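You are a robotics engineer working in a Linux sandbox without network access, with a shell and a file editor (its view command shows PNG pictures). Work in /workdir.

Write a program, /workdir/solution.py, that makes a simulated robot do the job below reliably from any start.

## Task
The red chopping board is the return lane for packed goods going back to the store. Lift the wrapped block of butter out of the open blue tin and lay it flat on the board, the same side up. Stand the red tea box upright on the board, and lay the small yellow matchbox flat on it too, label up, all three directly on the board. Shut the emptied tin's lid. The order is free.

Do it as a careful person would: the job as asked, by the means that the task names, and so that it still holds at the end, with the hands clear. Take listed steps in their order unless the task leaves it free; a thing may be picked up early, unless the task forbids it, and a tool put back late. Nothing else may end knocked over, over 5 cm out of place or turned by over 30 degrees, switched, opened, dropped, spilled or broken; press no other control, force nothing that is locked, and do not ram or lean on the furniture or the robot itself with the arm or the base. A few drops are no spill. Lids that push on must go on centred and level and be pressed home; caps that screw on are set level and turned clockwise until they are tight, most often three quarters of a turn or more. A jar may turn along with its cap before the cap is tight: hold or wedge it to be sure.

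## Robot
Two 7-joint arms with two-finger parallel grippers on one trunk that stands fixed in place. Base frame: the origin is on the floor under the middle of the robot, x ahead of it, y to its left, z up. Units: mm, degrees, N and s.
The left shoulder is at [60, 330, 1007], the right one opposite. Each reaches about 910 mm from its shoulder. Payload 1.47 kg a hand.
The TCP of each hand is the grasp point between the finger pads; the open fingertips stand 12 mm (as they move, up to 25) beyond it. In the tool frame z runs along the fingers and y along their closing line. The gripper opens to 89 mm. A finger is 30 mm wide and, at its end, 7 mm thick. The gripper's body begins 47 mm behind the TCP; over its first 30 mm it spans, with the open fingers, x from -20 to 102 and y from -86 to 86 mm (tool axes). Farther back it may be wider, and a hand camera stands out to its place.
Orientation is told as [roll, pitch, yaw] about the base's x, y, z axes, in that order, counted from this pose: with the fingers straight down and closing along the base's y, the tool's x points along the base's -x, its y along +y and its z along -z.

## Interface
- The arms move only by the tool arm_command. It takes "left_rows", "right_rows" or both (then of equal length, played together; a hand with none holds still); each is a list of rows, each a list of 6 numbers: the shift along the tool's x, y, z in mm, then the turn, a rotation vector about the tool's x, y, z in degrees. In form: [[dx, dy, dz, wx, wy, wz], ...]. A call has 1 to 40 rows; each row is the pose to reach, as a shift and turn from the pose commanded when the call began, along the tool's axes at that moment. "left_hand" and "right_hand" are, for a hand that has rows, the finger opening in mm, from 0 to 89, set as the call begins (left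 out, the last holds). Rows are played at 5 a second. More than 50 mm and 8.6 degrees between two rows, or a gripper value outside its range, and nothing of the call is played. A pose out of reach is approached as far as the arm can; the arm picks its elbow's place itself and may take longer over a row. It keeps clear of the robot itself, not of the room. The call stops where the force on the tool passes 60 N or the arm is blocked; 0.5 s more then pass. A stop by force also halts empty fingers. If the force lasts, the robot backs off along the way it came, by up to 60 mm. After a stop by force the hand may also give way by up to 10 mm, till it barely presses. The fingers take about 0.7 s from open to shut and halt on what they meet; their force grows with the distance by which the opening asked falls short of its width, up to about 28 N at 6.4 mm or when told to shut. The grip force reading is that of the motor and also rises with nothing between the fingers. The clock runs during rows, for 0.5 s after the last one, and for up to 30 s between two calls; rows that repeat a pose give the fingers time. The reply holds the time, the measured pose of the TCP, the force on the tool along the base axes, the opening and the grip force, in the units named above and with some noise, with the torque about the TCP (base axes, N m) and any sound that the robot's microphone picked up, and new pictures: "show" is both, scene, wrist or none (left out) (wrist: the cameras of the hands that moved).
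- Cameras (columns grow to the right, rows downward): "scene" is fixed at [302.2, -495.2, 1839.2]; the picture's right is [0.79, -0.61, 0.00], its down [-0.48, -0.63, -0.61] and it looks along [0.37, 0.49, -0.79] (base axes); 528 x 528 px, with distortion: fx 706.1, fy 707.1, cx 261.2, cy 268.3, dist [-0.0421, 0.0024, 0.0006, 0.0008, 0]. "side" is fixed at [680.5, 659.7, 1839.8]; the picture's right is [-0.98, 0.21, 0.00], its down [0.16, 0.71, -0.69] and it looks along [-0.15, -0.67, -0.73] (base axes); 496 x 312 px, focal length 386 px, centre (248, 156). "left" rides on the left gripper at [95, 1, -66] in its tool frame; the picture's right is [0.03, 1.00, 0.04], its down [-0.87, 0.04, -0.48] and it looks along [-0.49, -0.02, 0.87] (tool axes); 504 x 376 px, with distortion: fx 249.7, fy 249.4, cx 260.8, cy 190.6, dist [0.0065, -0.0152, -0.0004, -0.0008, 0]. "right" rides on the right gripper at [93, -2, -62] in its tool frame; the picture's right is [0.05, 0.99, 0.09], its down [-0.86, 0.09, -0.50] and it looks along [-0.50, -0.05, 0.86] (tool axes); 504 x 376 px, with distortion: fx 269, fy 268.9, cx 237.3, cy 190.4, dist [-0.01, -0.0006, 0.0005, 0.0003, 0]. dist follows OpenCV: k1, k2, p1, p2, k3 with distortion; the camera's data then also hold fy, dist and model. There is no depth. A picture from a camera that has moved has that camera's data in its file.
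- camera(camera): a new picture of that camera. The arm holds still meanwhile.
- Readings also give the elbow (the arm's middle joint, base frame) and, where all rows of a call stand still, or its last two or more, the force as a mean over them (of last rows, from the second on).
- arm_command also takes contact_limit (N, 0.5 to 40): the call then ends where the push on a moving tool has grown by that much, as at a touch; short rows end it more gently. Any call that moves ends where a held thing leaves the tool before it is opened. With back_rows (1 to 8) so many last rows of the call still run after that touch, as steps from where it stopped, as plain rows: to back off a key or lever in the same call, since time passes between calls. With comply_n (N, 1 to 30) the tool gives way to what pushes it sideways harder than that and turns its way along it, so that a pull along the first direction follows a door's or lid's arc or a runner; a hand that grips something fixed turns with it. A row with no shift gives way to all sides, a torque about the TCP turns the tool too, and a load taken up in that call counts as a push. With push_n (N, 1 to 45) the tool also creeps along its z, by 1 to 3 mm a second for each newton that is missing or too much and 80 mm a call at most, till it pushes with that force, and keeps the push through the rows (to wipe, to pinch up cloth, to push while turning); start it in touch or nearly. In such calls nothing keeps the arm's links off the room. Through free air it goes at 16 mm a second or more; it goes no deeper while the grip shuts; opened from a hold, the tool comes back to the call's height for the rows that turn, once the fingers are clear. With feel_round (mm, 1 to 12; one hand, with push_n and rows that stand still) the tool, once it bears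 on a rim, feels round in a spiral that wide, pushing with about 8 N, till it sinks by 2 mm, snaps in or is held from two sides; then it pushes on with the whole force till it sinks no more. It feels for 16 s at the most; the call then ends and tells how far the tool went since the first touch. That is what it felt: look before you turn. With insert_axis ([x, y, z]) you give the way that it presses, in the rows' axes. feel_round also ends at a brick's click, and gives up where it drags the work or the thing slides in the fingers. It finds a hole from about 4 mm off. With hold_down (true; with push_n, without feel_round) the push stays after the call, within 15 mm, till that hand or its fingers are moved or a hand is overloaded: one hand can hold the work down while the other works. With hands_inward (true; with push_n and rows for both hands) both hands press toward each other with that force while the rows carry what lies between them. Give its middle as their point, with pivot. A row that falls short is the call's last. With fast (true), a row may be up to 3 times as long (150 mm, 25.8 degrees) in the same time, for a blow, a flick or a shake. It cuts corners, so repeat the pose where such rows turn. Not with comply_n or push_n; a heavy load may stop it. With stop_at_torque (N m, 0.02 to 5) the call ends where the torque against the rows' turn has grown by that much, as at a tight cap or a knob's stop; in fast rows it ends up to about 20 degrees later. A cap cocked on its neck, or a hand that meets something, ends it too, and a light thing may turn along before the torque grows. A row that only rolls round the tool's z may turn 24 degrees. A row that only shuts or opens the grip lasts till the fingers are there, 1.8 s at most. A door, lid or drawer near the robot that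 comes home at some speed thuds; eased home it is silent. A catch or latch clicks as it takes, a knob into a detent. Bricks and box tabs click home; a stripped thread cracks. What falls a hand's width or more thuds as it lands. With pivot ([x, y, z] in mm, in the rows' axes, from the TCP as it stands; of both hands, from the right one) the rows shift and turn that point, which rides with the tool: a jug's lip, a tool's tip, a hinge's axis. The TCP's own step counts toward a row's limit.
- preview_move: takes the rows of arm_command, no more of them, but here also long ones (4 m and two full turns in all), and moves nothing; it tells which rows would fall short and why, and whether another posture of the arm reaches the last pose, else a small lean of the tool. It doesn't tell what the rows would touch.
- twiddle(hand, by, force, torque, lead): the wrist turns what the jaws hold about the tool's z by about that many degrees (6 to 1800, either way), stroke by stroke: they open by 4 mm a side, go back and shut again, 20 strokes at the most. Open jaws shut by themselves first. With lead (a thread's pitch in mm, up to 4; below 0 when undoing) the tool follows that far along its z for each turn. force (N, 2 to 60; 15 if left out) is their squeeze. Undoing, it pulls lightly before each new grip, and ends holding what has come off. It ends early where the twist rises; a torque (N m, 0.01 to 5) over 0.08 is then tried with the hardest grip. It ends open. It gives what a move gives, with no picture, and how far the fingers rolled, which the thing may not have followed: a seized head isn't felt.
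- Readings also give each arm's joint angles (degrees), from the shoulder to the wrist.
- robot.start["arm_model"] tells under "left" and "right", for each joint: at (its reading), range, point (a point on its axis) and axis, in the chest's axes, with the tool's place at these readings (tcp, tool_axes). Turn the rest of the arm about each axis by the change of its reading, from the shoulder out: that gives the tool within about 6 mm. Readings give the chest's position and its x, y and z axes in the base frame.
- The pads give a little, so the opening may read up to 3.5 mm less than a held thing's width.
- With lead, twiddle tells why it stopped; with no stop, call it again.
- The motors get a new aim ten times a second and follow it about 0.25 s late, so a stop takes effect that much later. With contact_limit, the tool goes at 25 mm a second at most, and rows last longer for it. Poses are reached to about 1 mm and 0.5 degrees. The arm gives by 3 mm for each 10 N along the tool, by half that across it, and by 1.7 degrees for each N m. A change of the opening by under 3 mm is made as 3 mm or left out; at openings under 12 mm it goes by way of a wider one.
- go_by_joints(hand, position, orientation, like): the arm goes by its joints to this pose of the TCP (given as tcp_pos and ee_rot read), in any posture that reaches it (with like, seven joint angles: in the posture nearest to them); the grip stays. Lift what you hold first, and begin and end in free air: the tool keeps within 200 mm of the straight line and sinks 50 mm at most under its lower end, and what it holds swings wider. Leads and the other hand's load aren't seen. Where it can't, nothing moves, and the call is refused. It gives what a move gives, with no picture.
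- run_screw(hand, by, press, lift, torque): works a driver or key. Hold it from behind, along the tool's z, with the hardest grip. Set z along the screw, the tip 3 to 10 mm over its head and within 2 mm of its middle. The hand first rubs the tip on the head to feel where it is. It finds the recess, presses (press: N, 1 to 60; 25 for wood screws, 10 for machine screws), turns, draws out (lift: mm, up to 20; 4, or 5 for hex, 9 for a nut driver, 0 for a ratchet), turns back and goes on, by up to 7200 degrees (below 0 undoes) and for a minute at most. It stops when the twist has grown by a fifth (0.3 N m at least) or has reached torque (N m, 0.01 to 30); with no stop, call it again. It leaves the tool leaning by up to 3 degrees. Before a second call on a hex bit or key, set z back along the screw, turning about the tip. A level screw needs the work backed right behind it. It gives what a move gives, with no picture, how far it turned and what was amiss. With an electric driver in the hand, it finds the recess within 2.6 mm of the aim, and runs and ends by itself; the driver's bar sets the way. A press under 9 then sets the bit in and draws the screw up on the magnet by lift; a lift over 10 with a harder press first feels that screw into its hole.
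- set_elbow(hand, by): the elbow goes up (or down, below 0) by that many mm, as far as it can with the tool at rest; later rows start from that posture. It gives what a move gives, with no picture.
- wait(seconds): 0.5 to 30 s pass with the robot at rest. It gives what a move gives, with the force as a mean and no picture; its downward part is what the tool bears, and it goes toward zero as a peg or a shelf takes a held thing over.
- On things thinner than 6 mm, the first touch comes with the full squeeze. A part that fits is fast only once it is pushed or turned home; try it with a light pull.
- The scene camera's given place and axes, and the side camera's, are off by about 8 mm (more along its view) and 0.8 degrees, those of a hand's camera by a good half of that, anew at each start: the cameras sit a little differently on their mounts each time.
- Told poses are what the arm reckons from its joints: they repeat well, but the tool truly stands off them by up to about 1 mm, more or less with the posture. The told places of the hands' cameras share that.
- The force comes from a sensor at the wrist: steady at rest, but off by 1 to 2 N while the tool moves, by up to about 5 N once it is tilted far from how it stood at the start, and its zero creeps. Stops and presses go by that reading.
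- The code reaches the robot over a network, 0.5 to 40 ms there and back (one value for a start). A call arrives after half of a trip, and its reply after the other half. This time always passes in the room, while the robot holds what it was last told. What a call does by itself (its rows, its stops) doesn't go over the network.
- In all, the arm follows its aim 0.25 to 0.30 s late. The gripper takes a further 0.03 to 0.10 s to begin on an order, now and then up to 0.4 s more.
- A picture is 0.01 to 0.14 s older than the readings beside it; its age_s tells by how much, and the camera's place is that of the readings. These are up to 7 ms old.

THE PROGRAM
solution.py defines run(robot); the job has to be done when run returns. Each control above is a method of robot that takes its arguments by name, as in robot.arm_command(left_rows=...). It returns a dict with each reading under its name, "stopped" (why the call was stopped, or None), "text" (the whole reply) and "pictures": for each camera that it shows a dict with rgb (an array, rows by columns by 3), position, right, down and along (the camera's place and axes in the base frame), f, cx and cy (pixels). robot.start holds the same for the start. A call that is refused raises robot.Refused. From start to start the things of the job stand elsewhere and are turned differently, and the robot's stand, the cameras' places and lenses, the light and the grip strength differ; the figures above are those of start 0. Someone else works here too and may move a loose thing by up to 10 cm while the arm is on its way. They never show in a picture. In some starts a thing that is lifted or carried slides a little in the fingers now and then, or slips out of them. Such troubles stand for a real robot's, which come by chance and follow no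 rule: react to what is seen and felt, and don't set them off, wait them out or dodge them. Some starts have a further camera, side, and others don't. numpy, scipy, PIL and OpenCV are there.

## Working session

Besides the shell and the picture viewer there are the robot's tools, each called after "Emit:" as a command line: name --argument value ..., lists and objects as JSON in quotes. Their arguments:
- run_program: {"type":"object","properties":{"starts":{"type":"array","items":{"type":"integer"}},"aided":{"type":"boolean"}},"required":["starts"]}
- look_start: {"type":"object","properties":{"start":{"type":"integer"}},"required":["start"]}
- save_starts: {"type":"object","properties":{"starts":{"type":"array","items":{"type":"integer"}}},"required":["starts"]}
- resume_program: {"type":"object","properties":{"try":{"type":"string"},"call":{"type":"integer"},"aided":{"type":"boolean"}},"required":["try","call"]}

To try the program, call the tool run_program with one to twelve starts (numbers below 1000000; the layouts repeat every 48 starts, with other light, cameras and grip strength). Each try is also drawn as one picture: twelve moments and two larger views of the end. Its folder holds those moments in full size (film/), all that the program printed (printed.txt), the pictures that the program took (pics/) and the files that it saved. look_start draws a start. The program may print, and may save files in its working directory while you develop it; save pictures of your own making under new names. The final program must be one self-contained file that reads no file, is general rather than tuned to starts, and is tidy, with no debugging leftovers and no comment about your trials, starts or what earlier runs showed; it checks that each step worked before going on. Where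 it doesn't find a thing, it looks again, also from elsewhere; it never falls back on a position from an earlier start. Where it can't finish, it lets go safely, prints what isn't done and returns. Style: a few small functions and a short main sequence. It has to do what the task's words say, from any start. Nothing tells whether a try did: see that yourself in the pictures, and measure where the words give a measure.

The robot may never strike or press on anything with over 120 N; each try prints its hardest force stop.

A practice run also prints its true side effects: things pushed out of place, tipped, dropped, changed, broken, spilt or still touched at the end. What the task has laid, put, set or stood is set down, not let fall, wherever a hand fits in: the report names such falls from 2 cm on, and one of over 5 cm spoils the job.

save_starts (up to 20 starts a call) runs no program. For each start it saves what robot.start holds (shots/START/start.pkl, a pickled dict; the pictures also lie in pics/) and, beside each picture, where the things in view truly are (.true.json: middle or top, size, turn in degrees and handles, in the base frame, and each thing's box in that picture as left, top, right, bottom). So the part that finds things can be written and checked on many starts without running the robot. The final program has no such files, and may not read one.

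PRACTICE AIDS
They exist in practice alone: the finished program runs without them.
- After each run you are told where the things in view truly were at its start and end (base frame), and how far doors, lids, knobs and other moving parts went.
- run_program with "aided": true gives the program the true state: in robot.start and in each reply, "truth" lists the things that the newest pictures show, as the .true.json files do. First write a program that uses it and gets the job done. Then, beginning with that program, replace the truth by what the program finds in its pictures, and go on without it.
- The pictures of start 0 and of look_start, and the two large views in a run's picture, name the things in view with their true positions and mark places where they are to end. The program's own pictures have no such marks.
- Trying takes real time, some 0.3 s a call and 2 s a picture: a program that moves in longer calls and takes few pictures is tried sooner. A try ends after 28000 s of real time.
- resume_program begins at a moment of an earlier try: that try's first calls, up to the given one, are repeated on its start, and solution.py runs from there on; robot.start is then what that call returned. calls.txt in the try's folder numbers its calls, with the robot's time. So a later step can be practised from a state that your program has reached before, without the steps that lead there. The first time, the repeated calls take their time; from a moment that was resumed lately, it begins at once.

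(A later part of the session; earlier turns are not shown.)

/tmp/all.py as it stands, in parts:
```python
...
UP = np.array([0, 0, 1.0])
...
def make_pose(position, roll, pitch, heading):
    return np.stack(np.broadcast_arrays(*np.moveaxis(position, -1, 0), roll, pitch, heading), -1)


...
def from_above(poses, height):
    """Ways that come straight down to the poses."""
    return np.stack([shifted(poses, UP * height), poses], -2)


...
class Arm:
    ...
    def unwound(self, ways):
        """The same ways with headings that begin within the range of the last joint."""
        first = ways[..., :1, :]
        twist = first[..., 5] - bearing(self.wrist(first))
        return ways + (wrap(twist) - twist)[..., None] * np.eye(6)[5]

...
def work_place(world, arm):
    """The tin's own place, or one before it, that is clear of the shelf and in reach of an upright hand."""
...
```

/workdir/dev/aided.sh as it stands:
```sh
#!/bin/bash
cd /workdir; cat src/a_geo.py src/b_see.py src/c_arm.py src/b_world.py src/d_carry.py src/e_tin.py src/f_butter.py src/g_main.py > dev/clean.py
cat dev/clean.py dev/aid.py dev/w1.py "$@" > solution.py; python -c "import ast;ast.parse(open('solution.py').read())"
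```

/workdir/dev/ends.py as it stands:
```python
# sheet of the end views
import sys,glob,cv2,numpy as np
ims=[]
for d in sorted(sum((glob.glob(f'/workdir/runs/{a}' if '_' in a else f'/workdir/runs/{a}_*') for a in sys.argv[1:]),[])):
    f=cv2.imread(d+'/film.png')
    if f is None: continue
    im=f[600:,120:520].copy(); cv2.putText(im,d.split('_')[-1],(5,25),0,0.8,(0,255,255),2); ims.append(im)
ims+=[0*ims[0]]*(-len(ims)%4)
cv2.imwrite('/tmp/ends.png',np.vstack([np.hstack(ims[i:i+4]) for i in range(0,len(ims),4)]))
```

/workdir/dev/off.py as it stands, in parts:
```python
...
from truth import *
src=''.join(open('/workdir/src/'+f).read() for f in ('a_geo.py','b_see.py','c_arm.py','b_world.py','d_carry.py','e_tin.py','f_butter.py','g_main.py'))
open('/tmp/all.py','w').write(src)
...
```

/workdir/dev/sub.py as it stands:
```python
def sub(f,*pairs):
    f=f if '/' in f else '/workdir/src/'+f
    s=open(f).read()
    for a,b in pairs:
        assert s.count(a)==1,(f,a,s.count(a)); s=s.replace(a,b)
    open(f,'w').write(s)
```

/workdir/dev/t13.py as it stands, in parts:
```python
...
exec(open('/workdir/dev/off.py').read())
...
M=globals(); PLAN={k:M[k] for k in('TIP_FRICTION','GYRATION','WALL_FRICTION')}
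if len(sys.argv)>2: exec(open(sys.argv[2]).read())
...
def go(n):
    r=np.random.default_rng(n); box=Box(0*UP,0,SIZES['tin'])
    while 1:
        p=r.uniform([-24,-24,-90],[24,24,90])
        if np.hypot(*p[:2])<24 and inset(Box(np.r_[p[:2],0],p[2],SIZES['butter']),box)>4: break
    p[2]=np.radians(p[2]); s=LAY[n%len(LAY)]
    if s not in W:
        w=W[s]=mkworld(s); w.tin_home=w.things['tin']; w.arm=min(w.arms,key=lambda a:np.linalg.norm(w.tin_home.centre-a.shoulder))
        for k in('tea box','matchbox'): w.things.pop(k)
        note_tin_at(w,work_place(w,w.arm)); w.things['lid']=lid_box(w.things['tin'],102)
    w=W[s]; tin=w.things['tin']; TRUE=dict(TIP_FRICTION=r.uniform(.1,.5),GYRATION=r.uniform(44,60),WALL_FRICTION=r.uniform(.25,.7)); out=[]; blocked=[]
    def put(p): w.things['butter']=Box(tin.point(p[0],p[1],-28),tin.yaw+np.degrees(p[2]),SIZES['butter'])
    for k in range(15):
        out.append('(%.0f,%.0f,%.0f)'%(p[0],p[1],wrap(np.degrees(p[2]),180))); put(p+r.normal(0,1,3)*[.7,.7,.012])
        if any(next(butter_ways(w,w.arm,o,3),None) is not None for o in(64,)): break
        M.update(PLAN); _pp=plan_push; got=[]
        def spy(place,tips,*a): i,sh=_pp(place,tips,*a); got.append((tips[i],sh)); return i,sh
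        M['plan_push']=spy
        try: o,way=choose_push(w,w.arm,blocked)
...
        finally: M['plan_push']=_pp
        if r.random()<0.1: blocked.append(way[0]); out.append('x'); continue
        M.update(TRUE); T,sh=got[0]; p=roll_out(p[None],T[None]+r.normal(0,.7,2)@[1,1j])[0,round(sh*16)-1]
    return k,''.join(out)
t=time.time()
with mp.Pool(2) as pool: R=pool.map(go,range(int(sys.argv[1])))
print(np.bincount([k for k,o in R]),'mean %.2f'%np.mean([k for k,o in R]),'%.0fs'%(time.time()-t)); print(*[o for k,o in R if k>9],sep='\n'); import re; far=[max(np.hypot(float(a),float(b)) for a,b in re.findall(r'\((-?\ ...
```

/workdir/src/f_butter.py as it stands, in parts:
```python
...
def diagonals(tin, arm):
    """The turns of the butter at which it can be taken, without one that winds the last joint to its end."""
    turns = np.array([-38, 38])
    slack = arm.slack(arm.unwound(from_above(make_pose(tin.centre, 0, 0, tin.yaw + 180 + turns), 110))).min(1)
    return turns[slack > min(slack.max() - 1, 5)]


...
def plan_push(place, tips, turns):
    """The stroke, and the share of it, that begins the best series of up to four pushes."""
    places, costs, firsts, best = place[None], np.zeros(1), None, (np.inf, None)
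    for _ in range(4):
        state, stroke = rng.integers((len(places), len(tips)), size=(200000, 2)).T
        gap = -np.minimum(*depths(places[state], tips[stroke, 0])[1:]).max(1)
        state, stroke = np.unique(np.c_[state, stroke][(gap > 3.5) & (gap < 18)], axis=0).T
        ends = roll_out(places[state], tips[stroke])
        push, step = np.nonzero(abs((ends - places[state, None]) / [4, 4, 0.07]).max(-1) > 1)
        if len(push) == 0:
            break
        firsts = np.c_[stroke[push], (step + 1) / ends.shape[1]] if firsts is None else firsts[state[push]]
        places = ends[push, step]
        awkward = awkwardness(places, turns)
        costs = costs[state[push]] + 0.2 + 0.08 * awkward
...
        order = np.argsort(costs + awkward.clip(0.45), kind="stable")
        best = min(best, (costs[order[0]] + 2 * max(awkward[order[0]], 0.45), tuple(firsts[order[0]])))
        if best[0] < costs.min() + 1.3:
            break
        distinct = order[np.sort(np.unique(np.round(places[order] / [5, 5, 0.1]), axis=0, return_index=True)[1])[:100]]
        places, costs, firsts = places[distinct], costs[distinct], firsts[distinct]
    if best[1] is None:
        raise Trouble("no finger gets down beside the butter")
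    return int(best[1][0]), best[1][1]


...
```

```bash
cd /workdir/dev; cp final2.py ../solution.py; python - <<'E'
from sub import sub
sub('./t13.py',('s=[18,42,24,2,25,11][n%6]','s=LAY[n%len(LAY)]'),("M=globals();","LAY=eval(os.environ.get('LAY','18,42,24,2'))\nM=globals();"),("except Trouble: return 20,''.join(out)","except Trouble: return 20,'%d L%d DEAD'%(n,s)+''.join(out)"),
("print(*[o for k,o in R if k>7],sep='\\n')","print(*[o for k,o in R if k>9],sep='\\n'); import re; far=[max(np.hypot(float(a),float(b)) for a,b in re.findall(r'\\((-?\\d+),(-?\\d+),',o)) for k,o in R]; print('far',np.sort(far)[-12:].round())"))
sub('f_butter.py',('''        costs = costs[state[push]] + 0.2 + 0.08 * awkward
''','''        costs = costs[state[push]] + 0.2 + 0.08 * awkward
        costs += (np.hypot(places[:, 0], places[:, 1]) - 24).clip(0) / 10  # no finger gets it out of a corner
'''))
E
timeout 560 python t13.py 96
```

```text
32892
[10  8 11 16  9 10  6 14  5  4  2  0  0  0  0  0  0  0  0  0  1] mean 4.31 488s
15 L2 DEAD(2,21,-30)(5,26,-25)(4,30,-19)(4,32,-17)(-1,35,-12)(-1,39,-7)(1,42,-3)(2,45,1)
(5,12,51)x(5,12,51)(-6,20,38)(5,8,28)(5,8,28)(-2,22,13)(2,7,5)x(2,7,5)(-4,-16,-5)(-4,5,-16)(-5,-16,-35)
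(-1,17,31)(6,11,28)x(6,11,28)(-1,17,22)x(-1,17,22)(7,6,16)(-1,25,-2)(-6,10,1)(-7,-18,-18)(-1,8,-26)(-6,-5,-37)
far [24. 24. 24. 25. 25. 25. 25. 25. 27. 28. 28. 45.]
```

```bash
cd /workdir/dev; python - <<'E'
from sub import sub
sub('f_butter.py',('''        costs += (np.hypot(places[:, 0], places[:, 1]) - 24).clip(0) / 10  # no finger gets it out of a corner
''','''        costs += (np.hypot(places[:, 0], places[:, 1]) - 25).clip(0) / 2  # no finger would get it off a wall again
'''),('''    """The turns of the butter at which it can be taken, without one that winds the last joint to its end."""
    turns = np.array([-38, 38])
    slack = arm.slack(arm.unwound(from_above(make_pose(tin.centre, 0, 0, tin.yaw + 180 + turns), 110))).min(1)
    return turns[slack > min(slack.max() - 1, 5)]
''','''    """The turns of the butter at which the hand can take it without winding its last joint to the end."""
    turns = np.outer((-1, 1), (38, 41, 43, 32))
    slack = arm.slack(arm.unwound(from_above(make_pose(tin.centre, 0, 0, tin.yaw + 180 + turns), 110))).min(-1)
    return [row[free.clip(max=7).argmax()] for row, free in zip(turns, slack) if free.max() >= min(slack.max(), 1)]
'''))
sub('./t13.py',('R=pool.map(go,range(int(sys.argv[1])))','R=pool.map(go,range(int(sys.argv[1])),1)'))
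E
timeout 560 python t13.py 96
```

```text
32892
[10 14 27 17 16  2  4  5  1] mean 2.71 250s

far [22. 23. 23. 23. 24. 24. 24. 25. 25. 25. 25. 27.]
```

```bash
cd /workdir/dev; cat > /tmp/miss.py <<'E'
_mk=mkworld
def mkworld(s):
    w=_mk(s); w.tin_home=w.things['tin']; arm=min(w.arms,key=lambda a:np.linalg.norm(w.tin_home.centre-a.shoulder))
    T=dict(w.things)
    for k in('tea box','matchbox'): w.things.pop(k)
    tin=work_place(w,arm); w.things=T
    arm.missed.append(arm.unwound(make_pose(tin.centre+110*UP,0,0,tin.yaw+180-39*arm.side)[None])[0])
    return w
E
timeout 570 python t13.py 72 /tmp/miss.py
```

```text
32892
[ 4  4  8 11  7  8  6  7 10  4  0  2  0  0  1] mean 4.97 467s
(2,21,-30)(-0,24,-30)(-1,24,-30)(-1,24,-29)(-5,20,-31)(-5,20,-31)(-6,19,-30)(-6,19,-29)(-5,18,-29)(-5,18,-29)(-5,18,-29)(-5,18,-29)(-5,18,-29)(-6,17,-28)x(-6,17,-28)
(4,1,47)(6,23,26)(5,23,26)x(5,23,26)(6,22,25)(5,21,25)(6,20,25)x(6,20,25)(6,3,16)(-4,22,-4)(-7,6,-10)(-6,-15,-31)
(-1,17,31)(6,11,27)x(6,11,27)(-2,18,20)x(-2,18,20)(6,7,19)(4,-25,11)(-5,-10,9)(-0,6,1)(-6,-22,-18)(-1,8,-27)(-3,-4,-35)
far [24. 24. 24. 24. 25. 25. 25. 25. 26. 27. 27. 28.]
```

```bash
cd /workdir; dev/aided.sh; awk 'length>120' dev/clean.py
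```

```text
(no output)
```

Emit:
run_program --starts '[282,499002,330,378,258,264,242,271,254,259,247,767075]' --aided true

```text
start 282: the program ran to its end; ended at 471 s after 226 calls; force stops 0; side effects: none; picture: runs/121_start282/film.png
truly, at the start (base frame, mm): butter middle [457.0, -573.0, 918.0], turned -22.0 degrees; chopping board middle [700.0, -402.0, 902.0], turned 123.0 degrees; tea box middle [508.0, -250.0, 956.0], turned 166.0 degrees; matchbox middle [613.0, -114.0, 904.0], turned 64.0 degrees; pantry tin lid middle [473.0, -634.0, 1063.0], turned to 80.0 degrees (shut 0.0, open 105.0); pantry tin middle [447.0, -584.0, 946.0], turned -153.0 degrees; highball middle [476.0, -716.0, 1428.0], turned -141.0 degrees
truly, at the end (base frame, mm): 
truly, parts that move: pantry tin lid turns from 0 (shut) to 105 (open) degrees: 80 at the start, -0 to 101.3 on the way, -0 at the end; matchbox tray slides from 0 (shut) to 38 (open) mm: 0 at the start, 0 to 0 on the way, 0 at the end; gas cooker oven knob turns from 0 (shut) to 210 (open) degrees: -0 at the start, -0 to -0 on the way, -0 at the end
counter err 0.4 pitch 35
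bring_to_board: stopped in row 12 (right hand): the held thing left the tool; the commanded pose is now the measured one
Done.
t=470 calls 226
peak MB 383

start 499002: the program ran to its end; ended at 399 s after 193 calls; force stops 0; side effects: none; picture: runs/121_start499002/film.png
truly, at the start (base frame, mm): butter middle [457.0, -573.0, 918.0], turned -22.0 degrees; chopping board middle [700.0, -403.0, 902.0], turned 123.0 degrees; tea box middle [508.0, -250.0, 956.0], turned 166.0 degrees; matchbox middle [613.0, -114.0, 904.0], turned 64.0 degrees; pantry tin lid middle [473.0, -635.0, 1063.0], turned to 80.0 degrees (shut 0.0, open 105.0)
truly, at the end (base frame, mm): 
truly, parts that move: pantry tin lid turns from 0 (shut) to 105 (open) degrees: 80 at the start, -0 to 100.7 on the way, -0 at the end; matchbox tray slides from 0 (shut) to 38 (open) mm: 0 at the start, 0 to 0 on the way, 0 at the end; gas cooker oven knob turns from 0 (shut) to 210 (open) degrees: -0 at the start, -0 to -0 on the way, -0 at the end
counter err 0.4 pitch 25
Done.
t=399 calls 193
peak MB 349

start 330: the program ran to its end; ended at 396 s after 190 calls; force stops 0; side effects: none; picture: runs/121_start330/film.png
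truly, at the start (base frame, mm): butter middle [457.0, -573.0, 918.0], turned -22.0 degrees; chopping board middle [700.0, -402.0, 902.0], turned 123.0 degrees; tea box middle [508.0, -250.0, 956.0], turned 166.0 degrees; matchbox middle [613.0, -114.0, 904.0], turned 64.0 degrees; pantry tin lid middle [473.0, -634.0, 1063.0], turned to 80.0 degrees (shut 0.0, open 105.0)
truly, at the end (base frame, mm): 
truly, parts that move: pantry tin lid turns from 0 (shut) to 105 (open) degrees: 80 at the start, -0 to 101.7 on the way, -0 at the end; matchbox tray slides from 0 (shut) to 38 (open) mm: 0 at the start, 0 to 0 on the way, 0 at the end; gas cooker oven knob turns from 0 (shut) to 210 (open) degrees: -0 at the start, -0 to -0 on the way, -0 at the end
counter err 0.4 pitch 35
Done.
t=396 calls 190
peak MB 351

start 378: the program ran to its end; ended at 449 s after 206 calls; force stops 0; side effects: none; picture: runs/121_start378/film.png
truly, at the start (base frame, mm): butter middle [457.0, -573.0, 918.0], turned -22.0 degrees; chopping board middle [700.0, -403.0, 902.0], turned 123.0 degrees; tea box middle [508.0, -250.0, 956.0], turned 166.0 degrees; matchbox middle [613.0, -114.0, 904.0], turned 64.0 degrees; pantry tin lid middle [473.0, -635.0, 1063.0], turned to 80.0 degrees (shut 0.0, open 105.0); pantry tin middle [447.0, -585.0, 946.0], turned -153.0 degrees; highball middle [476.0, -716.0, 1428.0], turned -141.0 degrees
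truly, at the end (base frame, mm): 
truly, parts that move: pantry tin lid turns from 0 (shut) to 105 (open) degrees: 80 at the start, -0 to 102.4 on the way, -0 at the end; matchbox tray slides from 0 (shut) to 38 (open) mm: 0 at the start, 0 to 0 on the way, 0 at the end; gas cooker oven knob turns from 0 (shut) to 210 (open) degrees: 0 at the start, 0 to 0 on the way, 0 at the end
counter err -0.7 pitch 35
shut_lid: the right hand did not reach its pose
Done.
t=449 calls 206
peak MB 352

start 258: the program ran to its end; ended at 560 s after 258 calls; force stops 0; side effects: none; picture: runs/121_start258/film.png
truly, at the start (base frame, mm): butter middle [735.0, -210.0, 914.0], turned 86.0 degrees; chopping board middle [783.0, 133.0, 898.0], turned -174.0 degrees; tea box middle [565.0, -123.0, 952.0], turned -39.0 degrees; matchbox middle [499.0, 327.0, 900.0], turned 119.0 degrees; pantry tin lid middle [786.0, -237.0, 1059.0], turned to 79.9 degrees (shut 0.0, open 105.0); matchbox tray middle [499.0, 327.0, 898.0], slid to 0.0 (shut 0.0, open 38.0)
truly, at the end (base frame, mm): butter middle [758.0, 25.0, 922.0], turned 5.0 degrees; chopping board middle [783.0, 133.0, 898.0], turned -174.0 degrees; tea box middle [755.0, 250.0, 964.0], turned 7.0 degrees; matchbox middle [750.0, 114.0, 912.0], turned 6.0 degrees; pantry tin lid middle [731.0, -220.0, 997.0], turned to -0.0 degrees (shut 0.0, open 105.0); mate cup middle [581.0, 416.0, 940.0], turned -146.0 degrees
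truly, parts that move: pantry tin lid turns from 0 (shut) to 105 (open) degrees: 79.9 at the start, -0 to 105 on the way, -0 at the end; matchbox tray slides from 0 (shut) to 38 (open) mm: 0 at the start, 0 to 0 on the way, 0 at the end; gas cooker oven knob turns from 0 (shut) to 210 (open) degrees: -0 at the start, -0 to -0 on the way, -0 at the end; gas cooker small ring knob turns from 0 (shut) to 160 (open) degrees: -0 at the start, -0 to -0 on the way, -0 at the end
counter err -0.8 pitch 35
bring_to_board: the tea box did not come along
Done.
t=560 calls 258
peak MB 433

start 264: the program ran to its end; ended at 506 s after 236 calls; force stops 0; side effects: none; picture: runs/121_start264/film.png
truly, at the start (base frame, mm): butter middle [685.0, -211.0, 927.0], turned -1.0 degrees; chopping board middle [779.0, 68.0, 911.0], turned 167.0 degrees; tea box middle [484.0, -77.0, 965.0], turned -64.0 degrees; matchbox middle [567.0, 342.0, 913.0], turned 50.0 degrees; pantry tin lid middle [740.0, -251.0, 1073.0], turned to 85.0 degrees (shut 0.0, open 105.0)
truly, at the end (base frame, mm): 
truly, parts that move: pantry tin lid turns from 0 (shut) to 105 (open) degrees: 85 at the start, -0 to 105 on the way, -0 at the end; matchbox tray slides from 0 (shut) to 38 (open) mm: 0 at the start, 0 to 0 on the way, 0 at the end
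counter err 0.1 pitch 35
bring_to_board: the fingers did not get round the butter
Done.
t=506 calls 236
peak MB 399

start 242: the program ran to its end; ended at 505 s after 230 calls; force stops 0; side effects: none; picture: runs/121_start242/film.png
truly, at the start (base frame, mm): butter middle [641.0, 400.0, 918.0], turned 122.0 degrees; chopping board middle [448.0, 672.0, 902.0], turned -133.0 degrees; tea box middle [456.0, 413.0, 956.0], turned -55.0 degrees; matchbox middle [206.0, 827.0, 904.0], turned -36.0 degrees; pantry tin lid middle [706.0, 441.0, 1064.0], turned to 87.3 degrees (shut 0.0, open 105.0)
truly, at the end (base frame, mm): 
truly, parts that move: pantry tin lid turns from 0 (shut) to 105 (open) degrees: 87.3 at the start, -0 to 105 on the way, -0 at the end; matchbox tray slides from 0 (shut) to 38 (open) mm: 0 at the start, 0 to 0 on the way, 0 at the end
counter err -0.2 pitch 35
Done.
t=505 calls 230
peak MB 406

start 271: the program ran to its end; ended at 715 s after 324 calls; force stops 0; side effects: none; picture: runs/121_start271/film.png
truly, at the start (base frame, mm): 
truly, at the end (base frame, mm): 
truly, parts that move: pantry tin lid turns from 0 (shut) to 105 (open) degrees: 79.7 at the start, -0 to 105 on the way, -0 at the end; matchbox tray slides from 0 (shut) to 38 (open) mm: 0 at the start, 0 to 0 on the way, 0 at the end; gas cooker oven knob turns from 0 (shut) to 210 (open) degrees: 0 at the start, 0 to 0 on the way, 0 at the end
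counter err 0.0 pitch 35
bring_to_board: stopped in row 23 (right hand): the held thing left the tool; the commanded pose is now the measured one
bring_to_board: stopped in row 12 (right hand): the held thing left the tool; the commanded pose is now the measured one
Done.
t=715 calls 324
peak MB 441

start 254: the program ran to its end; ended at 525 s after 251 calls; force stops 0; side effects: none; picture: runs/121_start254/film.png
truly, at the start (base frame, mm): butter middle [485.0, -540.0, 927.0], turned -107.0 degrees; chopping board middle [718.0, -356.0, 911.0], turned 130.0 degrees; tea box middle [551.0, -208.0, 965.0], turned -119.0 degrees; matchbox middle [610.0, -108.0, 913.0], turned 66.0 degrees; pantry tin lid middle [523.0, -593.0, 1073.0], turned to 93.0 degrees (shut 0.0, open 105.0)
truly, at the end (base frame, mm): 
truly, parts that move: pantry tin lid turns from 0 (shut) to 105 (open) degrees: 93 at the start, -0 to 105 on the way, -0 at the end; matchbox tray slides from 0 (shut) to 38 (open) mm: 0 at the start, 0 to 0 on the way, 0 at the end; gas cooker oven knob turns from 0 (shut) to 210 (open) degrees: 0 at the start, 0 to 0 on the way, 0 at the end
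counter err -0.5 pitch 25
bring_to_board: stopped in row 19 (right hand): the held thing left the tool; the commanded pose is now the measured one
Done.
t=525 calls 251
peak MB 398

start 259: the program ran to its end; ended at 721 s after 306 calls; force stops 0; side effects: none; picture: runs/121_start259/film.png
truly, at the start (base frame, mm): butter middle [497.0, -554.0, 922.0], turned -138.0 degrees; chopping board middle [725.0, -361.0, 906.0], turned 147.0 degrees; tea box middle [436.0, -308.0, 960.0], turned 86.0 degrees; matchbox middle [721.0, -62.0, 908.0], turned -172.0 degrees; pantry tin lid middle [543.0, -611.0, 1065.0], turned to 103.7 degrees (shut 0.0, open 105.0)
truly, at the end (base frame, mm): 
truly, parts that move: pantry tin lid turns from 0 (shut) to 105 (open) degrees: 103.7 at the start, -0 to 105 on the way, -0 at the end; matchbox tray slides from 0 (shut) to 38 (open) mm: 0 at the start, 0 to 0 on the way, 0 at the end; gas cooker oven knob turns from 0 (shut) to 210 (open) degrees: -0 at the start, -0 to -0 on the way, -0 at the end; gas cooker small ring knob turns from 0 (shut) to 160 (open) degrees: -0 at the start, -0 to -0 on the way, -0 at the end
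counter err -0.2 pitch 25
Done.
t=721 calls 306
peak MB 399

start 247: the program ran to its end; ended at 386 s after 190 calls; force stops 0; side effects: none; picture: runs/121_start247/film.png
truly, at the start (base frame, mm): butter middle [367.0, -594.0, 919.0], turned 156.0 degrees; chopping board middle [628.0, -473.0, 903.0], turned 134.0 degrees; tea box middle [353.0, -400.0, 957.0], turned 12.0 degrees; matchbox middle [421.0, -299.0, 905.0], turned -26.0 degrees; pantry tin lid middle [415.0, -664.0, 1063.0], turned to 101.3 degrees (shut 0.0, open 105.0); matchbox tray middle [421.0, -299.0, 903.0], slid to 0.0 (shut 0.0, open 38.0)
truly, at the end (base frame, mm): 
truly, parts that move: pantry tin lid turns from 0 (shut) to 105 (open) degrees: 101.3 at the start, -0 to 101.5 on the way, -0 at the end; matchbox tray slides from 0 (shut) to 38 (open) mm: 0 at the start, 0 to 0 on the way, 0 at the end
counter err -0.3 pitch 35
Done.
t=386 calls 190
peak MB 340

start 767075: the program ran to its end; ended at 583 s after 285 calls; force stops 0; side effects: none; picture: runs/121_start767075/film.png
truly, at the start (base frame, mm): butter middle [737.0, -137.0, 925.0], turned -102.0 degrees; chopping board middle [761.0, 165.0, 909.0], turned -167.0 degrees; tea box middle [500.0, 221.0, 963.0], turned 108.0 degrees; matchbox middle [504.0, 380.0, 911.0], turned -29.0 degrees; pantry tin lid middle [829.0, -131.0, 1070.0], turned to 97.7 degrees (shut 0.0, open 105.0); matchbox tray middle [504.0, 380.0, 908.0], slid to 0.0 (shut 0.0, open 38.0)
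truly, at the end (base frame, mm): butter middle [743.0, 59.0, 933.0], turned 13.0 degrees; chopping board middle [761.0, 165.0, 909.0], turned -167.0 degrees; tea box middle [703.0, 281.0, 975.0], turned -166.0 degrees; matchbox middle [723.0, 146.0, 923.0], turned -107.0 degrees; pantry tin lid middle [742.0, -144.0, 1007.0], turned to -0.0 degrees (shut 0.0, open 105.0); mate cup middle [556.0, 462.0, 950.0], turned 127.0 degrees; coffee cup middle [813.0, 332.0, 1398.0], turned -145.0 degrees
truly, parts that move: pantry tin lid turns from 0 (shut) to 105 (open) degrees: 97.7 at the start, -0 to 102 on the way, -0 at the end; matchbox tray slides from 0 (shut) to 38 (open) mm: 0 at the start, 0 to 0.1 on the way, 0 at the end; gas cooker oven knob turns from 0 (shut) to 210 (open) degrees: 0 at the start, 0 to 0 on the way, 0 at the end
counter err -1.2 pitch 35
bring_to_board: stopped in row 15 (left hand): the held thing left the tool; the commanded pose is now the measured one
bring_to_board: stopped in row 4 (left hand): the held thing left the tool; the commanded pose is now the measured one
Done.
t=583 calls 285
peak MB 440
```

```bash
cd /workdir; grep -B6 -A22 "MOVE FAILED the" runs/121_start378/trace.txt | cut -c1-170; python dev/ends.py 121; grep -c push_butter runs/121_*/trace.txt; grep BAD runs/121_*/trace.txt | grep -v "see tin\|see board" | cut -c1-150 | head -40
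```

```text
   grip butter 49 53.6 9.9
pick_up butter t=261 call 124
   see butter #24 s1.23 moved 3 err [ 0.8 -0.6 -0.7] -0.2
put_down right butter t=273 call 131
   see tin #25 s1.18 moved 6 err [-0.3 -0.7 -0.7] -0.0 lid 104/102
fold_lid right t=306 call 146
   MOVE FAILED the right hand did not reach its pose call 147 
 from [ 408.7 -585.5 1104.5  -35.9   -0.4 -152.4] 
 [[ 408.7 -585.5 1104.5  -35.9   -0.4 -152.4]
 [ 389.7 -551.2 1144.2  -35.     0.  -152.8]
 [ 389.7 -551.2 1144.2  -35.     0.  -152.8]] 
 at [ 389.9 -553.4 1132.7  -32.7    0.7 -153.2] [-33.6 -36.1   7.  132.7 -17.8  57.6 132.1] [ -45.  -252.1 1275. ] slack -3.128516770512647
clear_hands t=318 call 150
   see tin #30 s1.10 moved 9 err [ 1.8 -3.9 -0.7] 0.2 lid 54/53
   see board #31 s0.99 moved 8 err [ 4.4 -0.3 -0.7] 0.6
   see tea box #32 s1.14 moved 4 err [ 0.9  1.4 -0.7] -0.2
   see matchbox #33 s1.21 moved 4 err [ 2.4 -3.5 -0.7] 0.1
   see tin #33 s1.15 moved 5 err [ 3.6 -7.5 -0.7] 0.5 lid 53/53 BAD
   see board #33 s1.00 moved 2 err [ 4.5 -0.8 -0.7] 0.8
   see tea box #33 s1.15 moved 1 err [ 1.   1.8 -0.7] 0.1
   see matchbox #33 s1.22 moved 1 err [ 2.7 -3.8 -0.7] -0.2
   cup [845.5 -68.3 942.8] 0.00
   see butter #33 s1.23 moved 3 err [ 1.4 -3.1 -0.7] -0.2
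   see tin #34 s0.79 moved 3 err [ 2.1 -6.1 -0.7] 0.0 lid 50/53
lower_lid right t=379 call 174
   see tin #35 s1.01 moved 5 err [ 0.5 -1.5 -0.7] 0.1 lid 5/3
   heard click
press_lid right t=403 call 184
   see tin #36 s1.04 moved 5 err [ 4.5 -2.1 -0.7] 0.6 lid 0/3
runs/121_start242/trace.txt:4
runs/121_start247/trace.txt:0
runs/121_start254/trace.txt:2
runs/121_start258/trace.txt:3
runs/121_start259/trace.txt:11
runs/121_start264/trace.txt:2
runs/121_start271/trace.txt:6
runs/121_start282/trace.txt:0
runs/121_start330/trace.txt:0
runs/121_start378/trace.txt:0
runs/121_start499002/trace.txt:0
runs/121_start767075/trace.txt:3
runs/121_start258/trace.txt:   see butter #11 s0.68 moved 18 err [-10.4 -24.9  -0.8] 75.7 BAD rel [ -9.  -15.6] -1
runs/121_start258/trace.txt:   see butter #21 s0.78 moved 0 err [-10.6 -25.1  -0.8] 75.5 BAD rel [ -8.9 -15.4] -1
runs/121_start259/trace.txt:   see butter #11 s0.84 moved 0 err [-7.3  4.8  0. ] -1.1 BAD rel [ 0.5 17.9] 79
runs/121_start259/trace.txt:   see butter #11 s1.14 moved 0 err [-7.2  4.8 -0.2] -1.2 BAD rel [ 0.6 18.1] 78
runs/121_start264/trace.txt:   see matchbox #11 s0.92 moved 0 err [ 8.3 -5.1 -5. ] 0.7 BAD
runs/121_start264/trace.txt:   see matchbox #11 s1.22 moved 0 err [ 8.4 -5.  -5. ] 0.6 BAD
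runs/121_start264/trace.txt:   see matchbox #17 s1.25 moved 1 err [ 173.9 -280.6   12.1] -62.1 BAD
runs/121_start264/trace.txt:   see butter #35 s1.19 moved 2 err [168.1  11.5  12.1] -45.2 BAD
runs/121_start767075/trace.txt:   see butter #11 s0.79 moved 0 err [ 5.2  9.  -3. ] 0.8 BAD rel [-12.3  11. ] 70
runs/121_start767075/trace.txt:   see butter #11 s1.09 moved 2 err [ 4.8  9.  -1.2] 0.7 BAD rel [-11.5  10.2] 70
runs/121_start767075/trace.txt:   see butter #21 s1.09 moved 0 err [ 4.7  8.8 -1.2] 0.8 BAD rel [-11.3  13.1] 71
runs/121_start767075/trace.txt:   see butter #31 s1.09 moved 0 err [ 5.   8.9 -1.2] 0.8 BAD rel [-12.   13.3] 71
```

View /tmp/ends.png

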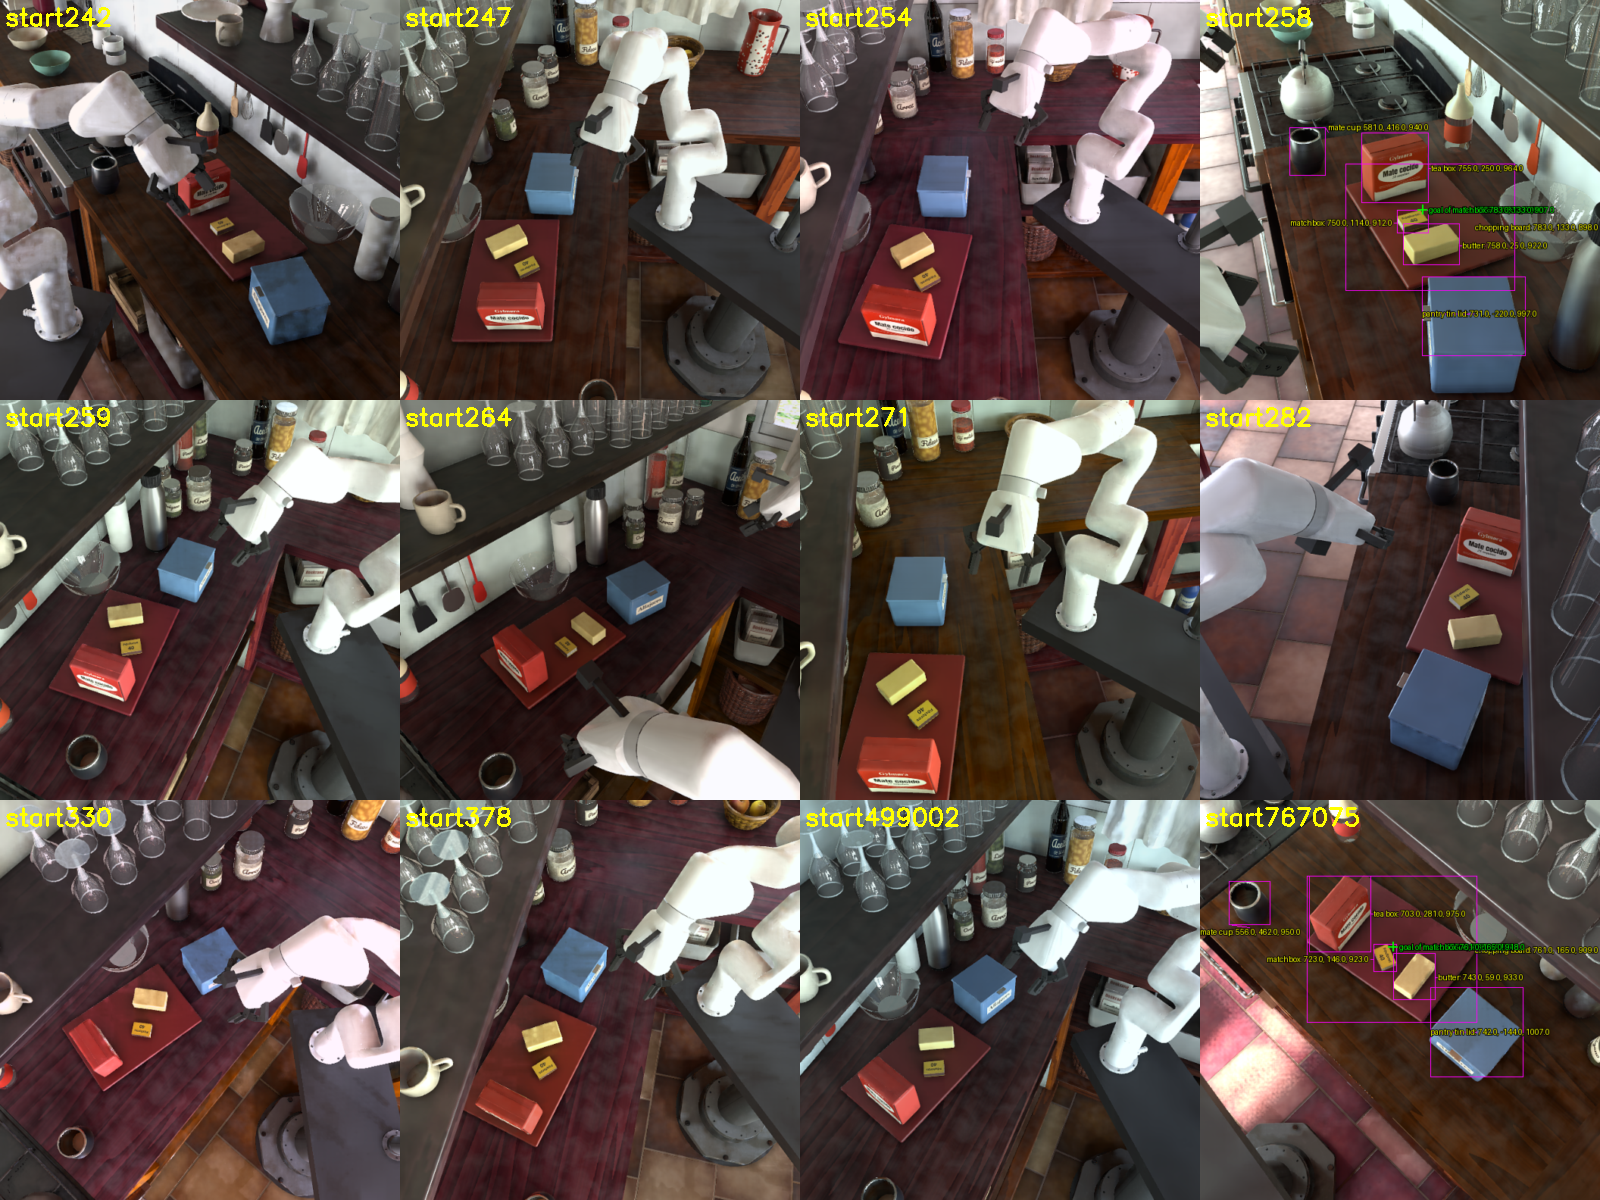

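```bash
cd /workdir; awk '/drag_tin|open_lid/{f=1} f' runs/121_start259/trace.txt | grep -v "see tin\|see board\|see tea\|see match\|cup" | cut -c1-120 | head -34; awk '/lift_butter/{f=1} f' runs/121_start264/trace.txt | grep -v "see tin\|see board\|see tea\|see match\|cup" | cut -c1-120 | head -16; cat dev/mv.py
```

```text
drag_tin right t=164 call 74
   see butter #19 s1.21 moved 2 err [-0.9 -1.8 -0.2] -0.3 rel [11.7 16.6] 79
open_lid right t=182 call 83
   see butter #20 s1.21 moved 0 err [-0.9 -1.8 -0.2] -0.4 rel [11.8 16.7] 79
push_butter_x right t=207 call 92
   see butter #21 s1.21 moved 0 err [-0.8 -0.8 -0.2] -0.3 rel [11.  16.8] 79
push_butter right t=234 call 101
   see butter #22 s1.21 moved 3 err [-1.7 -1.7 -0.2] 0.6 rel [ 9.3 16.4] 78
push_butter right t=261 call 111
   see butter #23 s1.05 moved 29 err [-0.4 -1.  -0.2] 0.0 rel [-5.2 14.6] 67
push_butter right t=292 call 121
   see butter #24 s1.21 moved 2 err [-1.  -1.5 -0.2] -0.3 rel [-4.4 14.4] 66
push_butter right t=325 call 133
   see butter #25 s1.19 moved 1 err [-0.8 -1.7 -0.2] -0.6 rel [-4.2 14.2] 65
push_butter right t=359 call 146
   see butter #26 s1.21 moved 1 err [-1.3 -1.2 -0.2] -0.1 rel [-3.4 14.3] 65
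push_butter right t=391 call 157
   see butter #27 s1.19 moved 8 err [-0.7 -0.8 -0.2] 0.3 rel [ 1.1 12.2] 63
push_butter right t=421 call 168
   see butter #28 s1.08 moved 21 err [-0.2 -2.1 -0.2] 0.7 rel [-8.4 15.3] 52
push_butter right t=451 call 179
   see butter #29 s1.21 moved 3 err [-1.3 -1.2 -0.2] 0.2 rel [-7.  15.3] 51
push_butter right t=483 call 190
   see butter #30 s1.19 moved 6 err [-0.4 -1.  -0.2] 0.8 rel [-4. 14.] 48
push_butter right t=514 call 201
   see butter #31 s1.09 moved 21 err [-1.2 -0.6 -0.2] 1.1 rel [4.2 9.6] 38
reach_round_butter right t=538 call 210
   grip butter 49 53.1 17.1
lift_butter t=551 call 219
   see butter #32 s1.23 moved 1 err [-0.2 -1.5 -0.2] -0.3
put_down right butter t=568 call 227
   see butter #33 s1.24 moved 0 err [-0.5 -1.6 -0.2] -0.3
   see butter #34 s0.82 moved 1 err [-0.3 -1.1 -0.2] 0.4
   grip butter 49 52.7 15.8
lift_butter t=281 call 124
   see butter #23 s1.25 moved 1 err [0.2 0.5 0.1] -0.5
put_down right butter t=298 call 132
   see butter #24 s1.26 moved 0 err [-0.   0.7  0.1] -0.3
clear_hands t=326 call 144
   see butter #32 s1.00 moved 63 err [ 1.8 -0.6  0.1] 0.3
   see butter #33 s1.26 moved 2 err [ 0.4 -0.3  0.1] 0.2
   see butter #34 s0.86 moved 0 err [ 0.2 -0.5  0.1] 0.2
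   grip butter 48 49.1 6.0
pick_up butter t=387 call 178
   see butter #35 s1.19 moved 2 err [168.1  11.5  12.1] -45.2 BAD
put_down left butter t=399 call 185
fold_lid right t=437 call 201
lower_lid right t=448 call 205
   heard click
press_lid right t=465 call 213
import pickle,numpy as np,sys
np.set_printoptions(precision=1,suppress=True,linewidth=220)
d,h,a,b=sys.argv[1:5]
for k,r in pickle.load(open(f'/workdir/runs/{d}/moves.pkl','rb')):
    if int(a)<=k<=int(b): print(k,'%.1f'%r['time_s'],*[np.array(r[f'{h}_{x}']) for x in('tcp_pos','ee_rot','ft_force','grip_width','gripper_force')],(r.get('stopped') or '')[28:70],r.get('heard') or '')
```

```bash
cd /workdir; dev/aided.sh; cp dev/clean.py solution.py; cp dev/clean.py dev/final3.py; awk 'length>120' solution.py; wc -l solution.py; grep -n "open(\|truth\|pickle" solution.py; python -m pyflakes solution.py 2>&1 | head
```

```text
1363 solution.py
python3.13: No module named pyflakes
```

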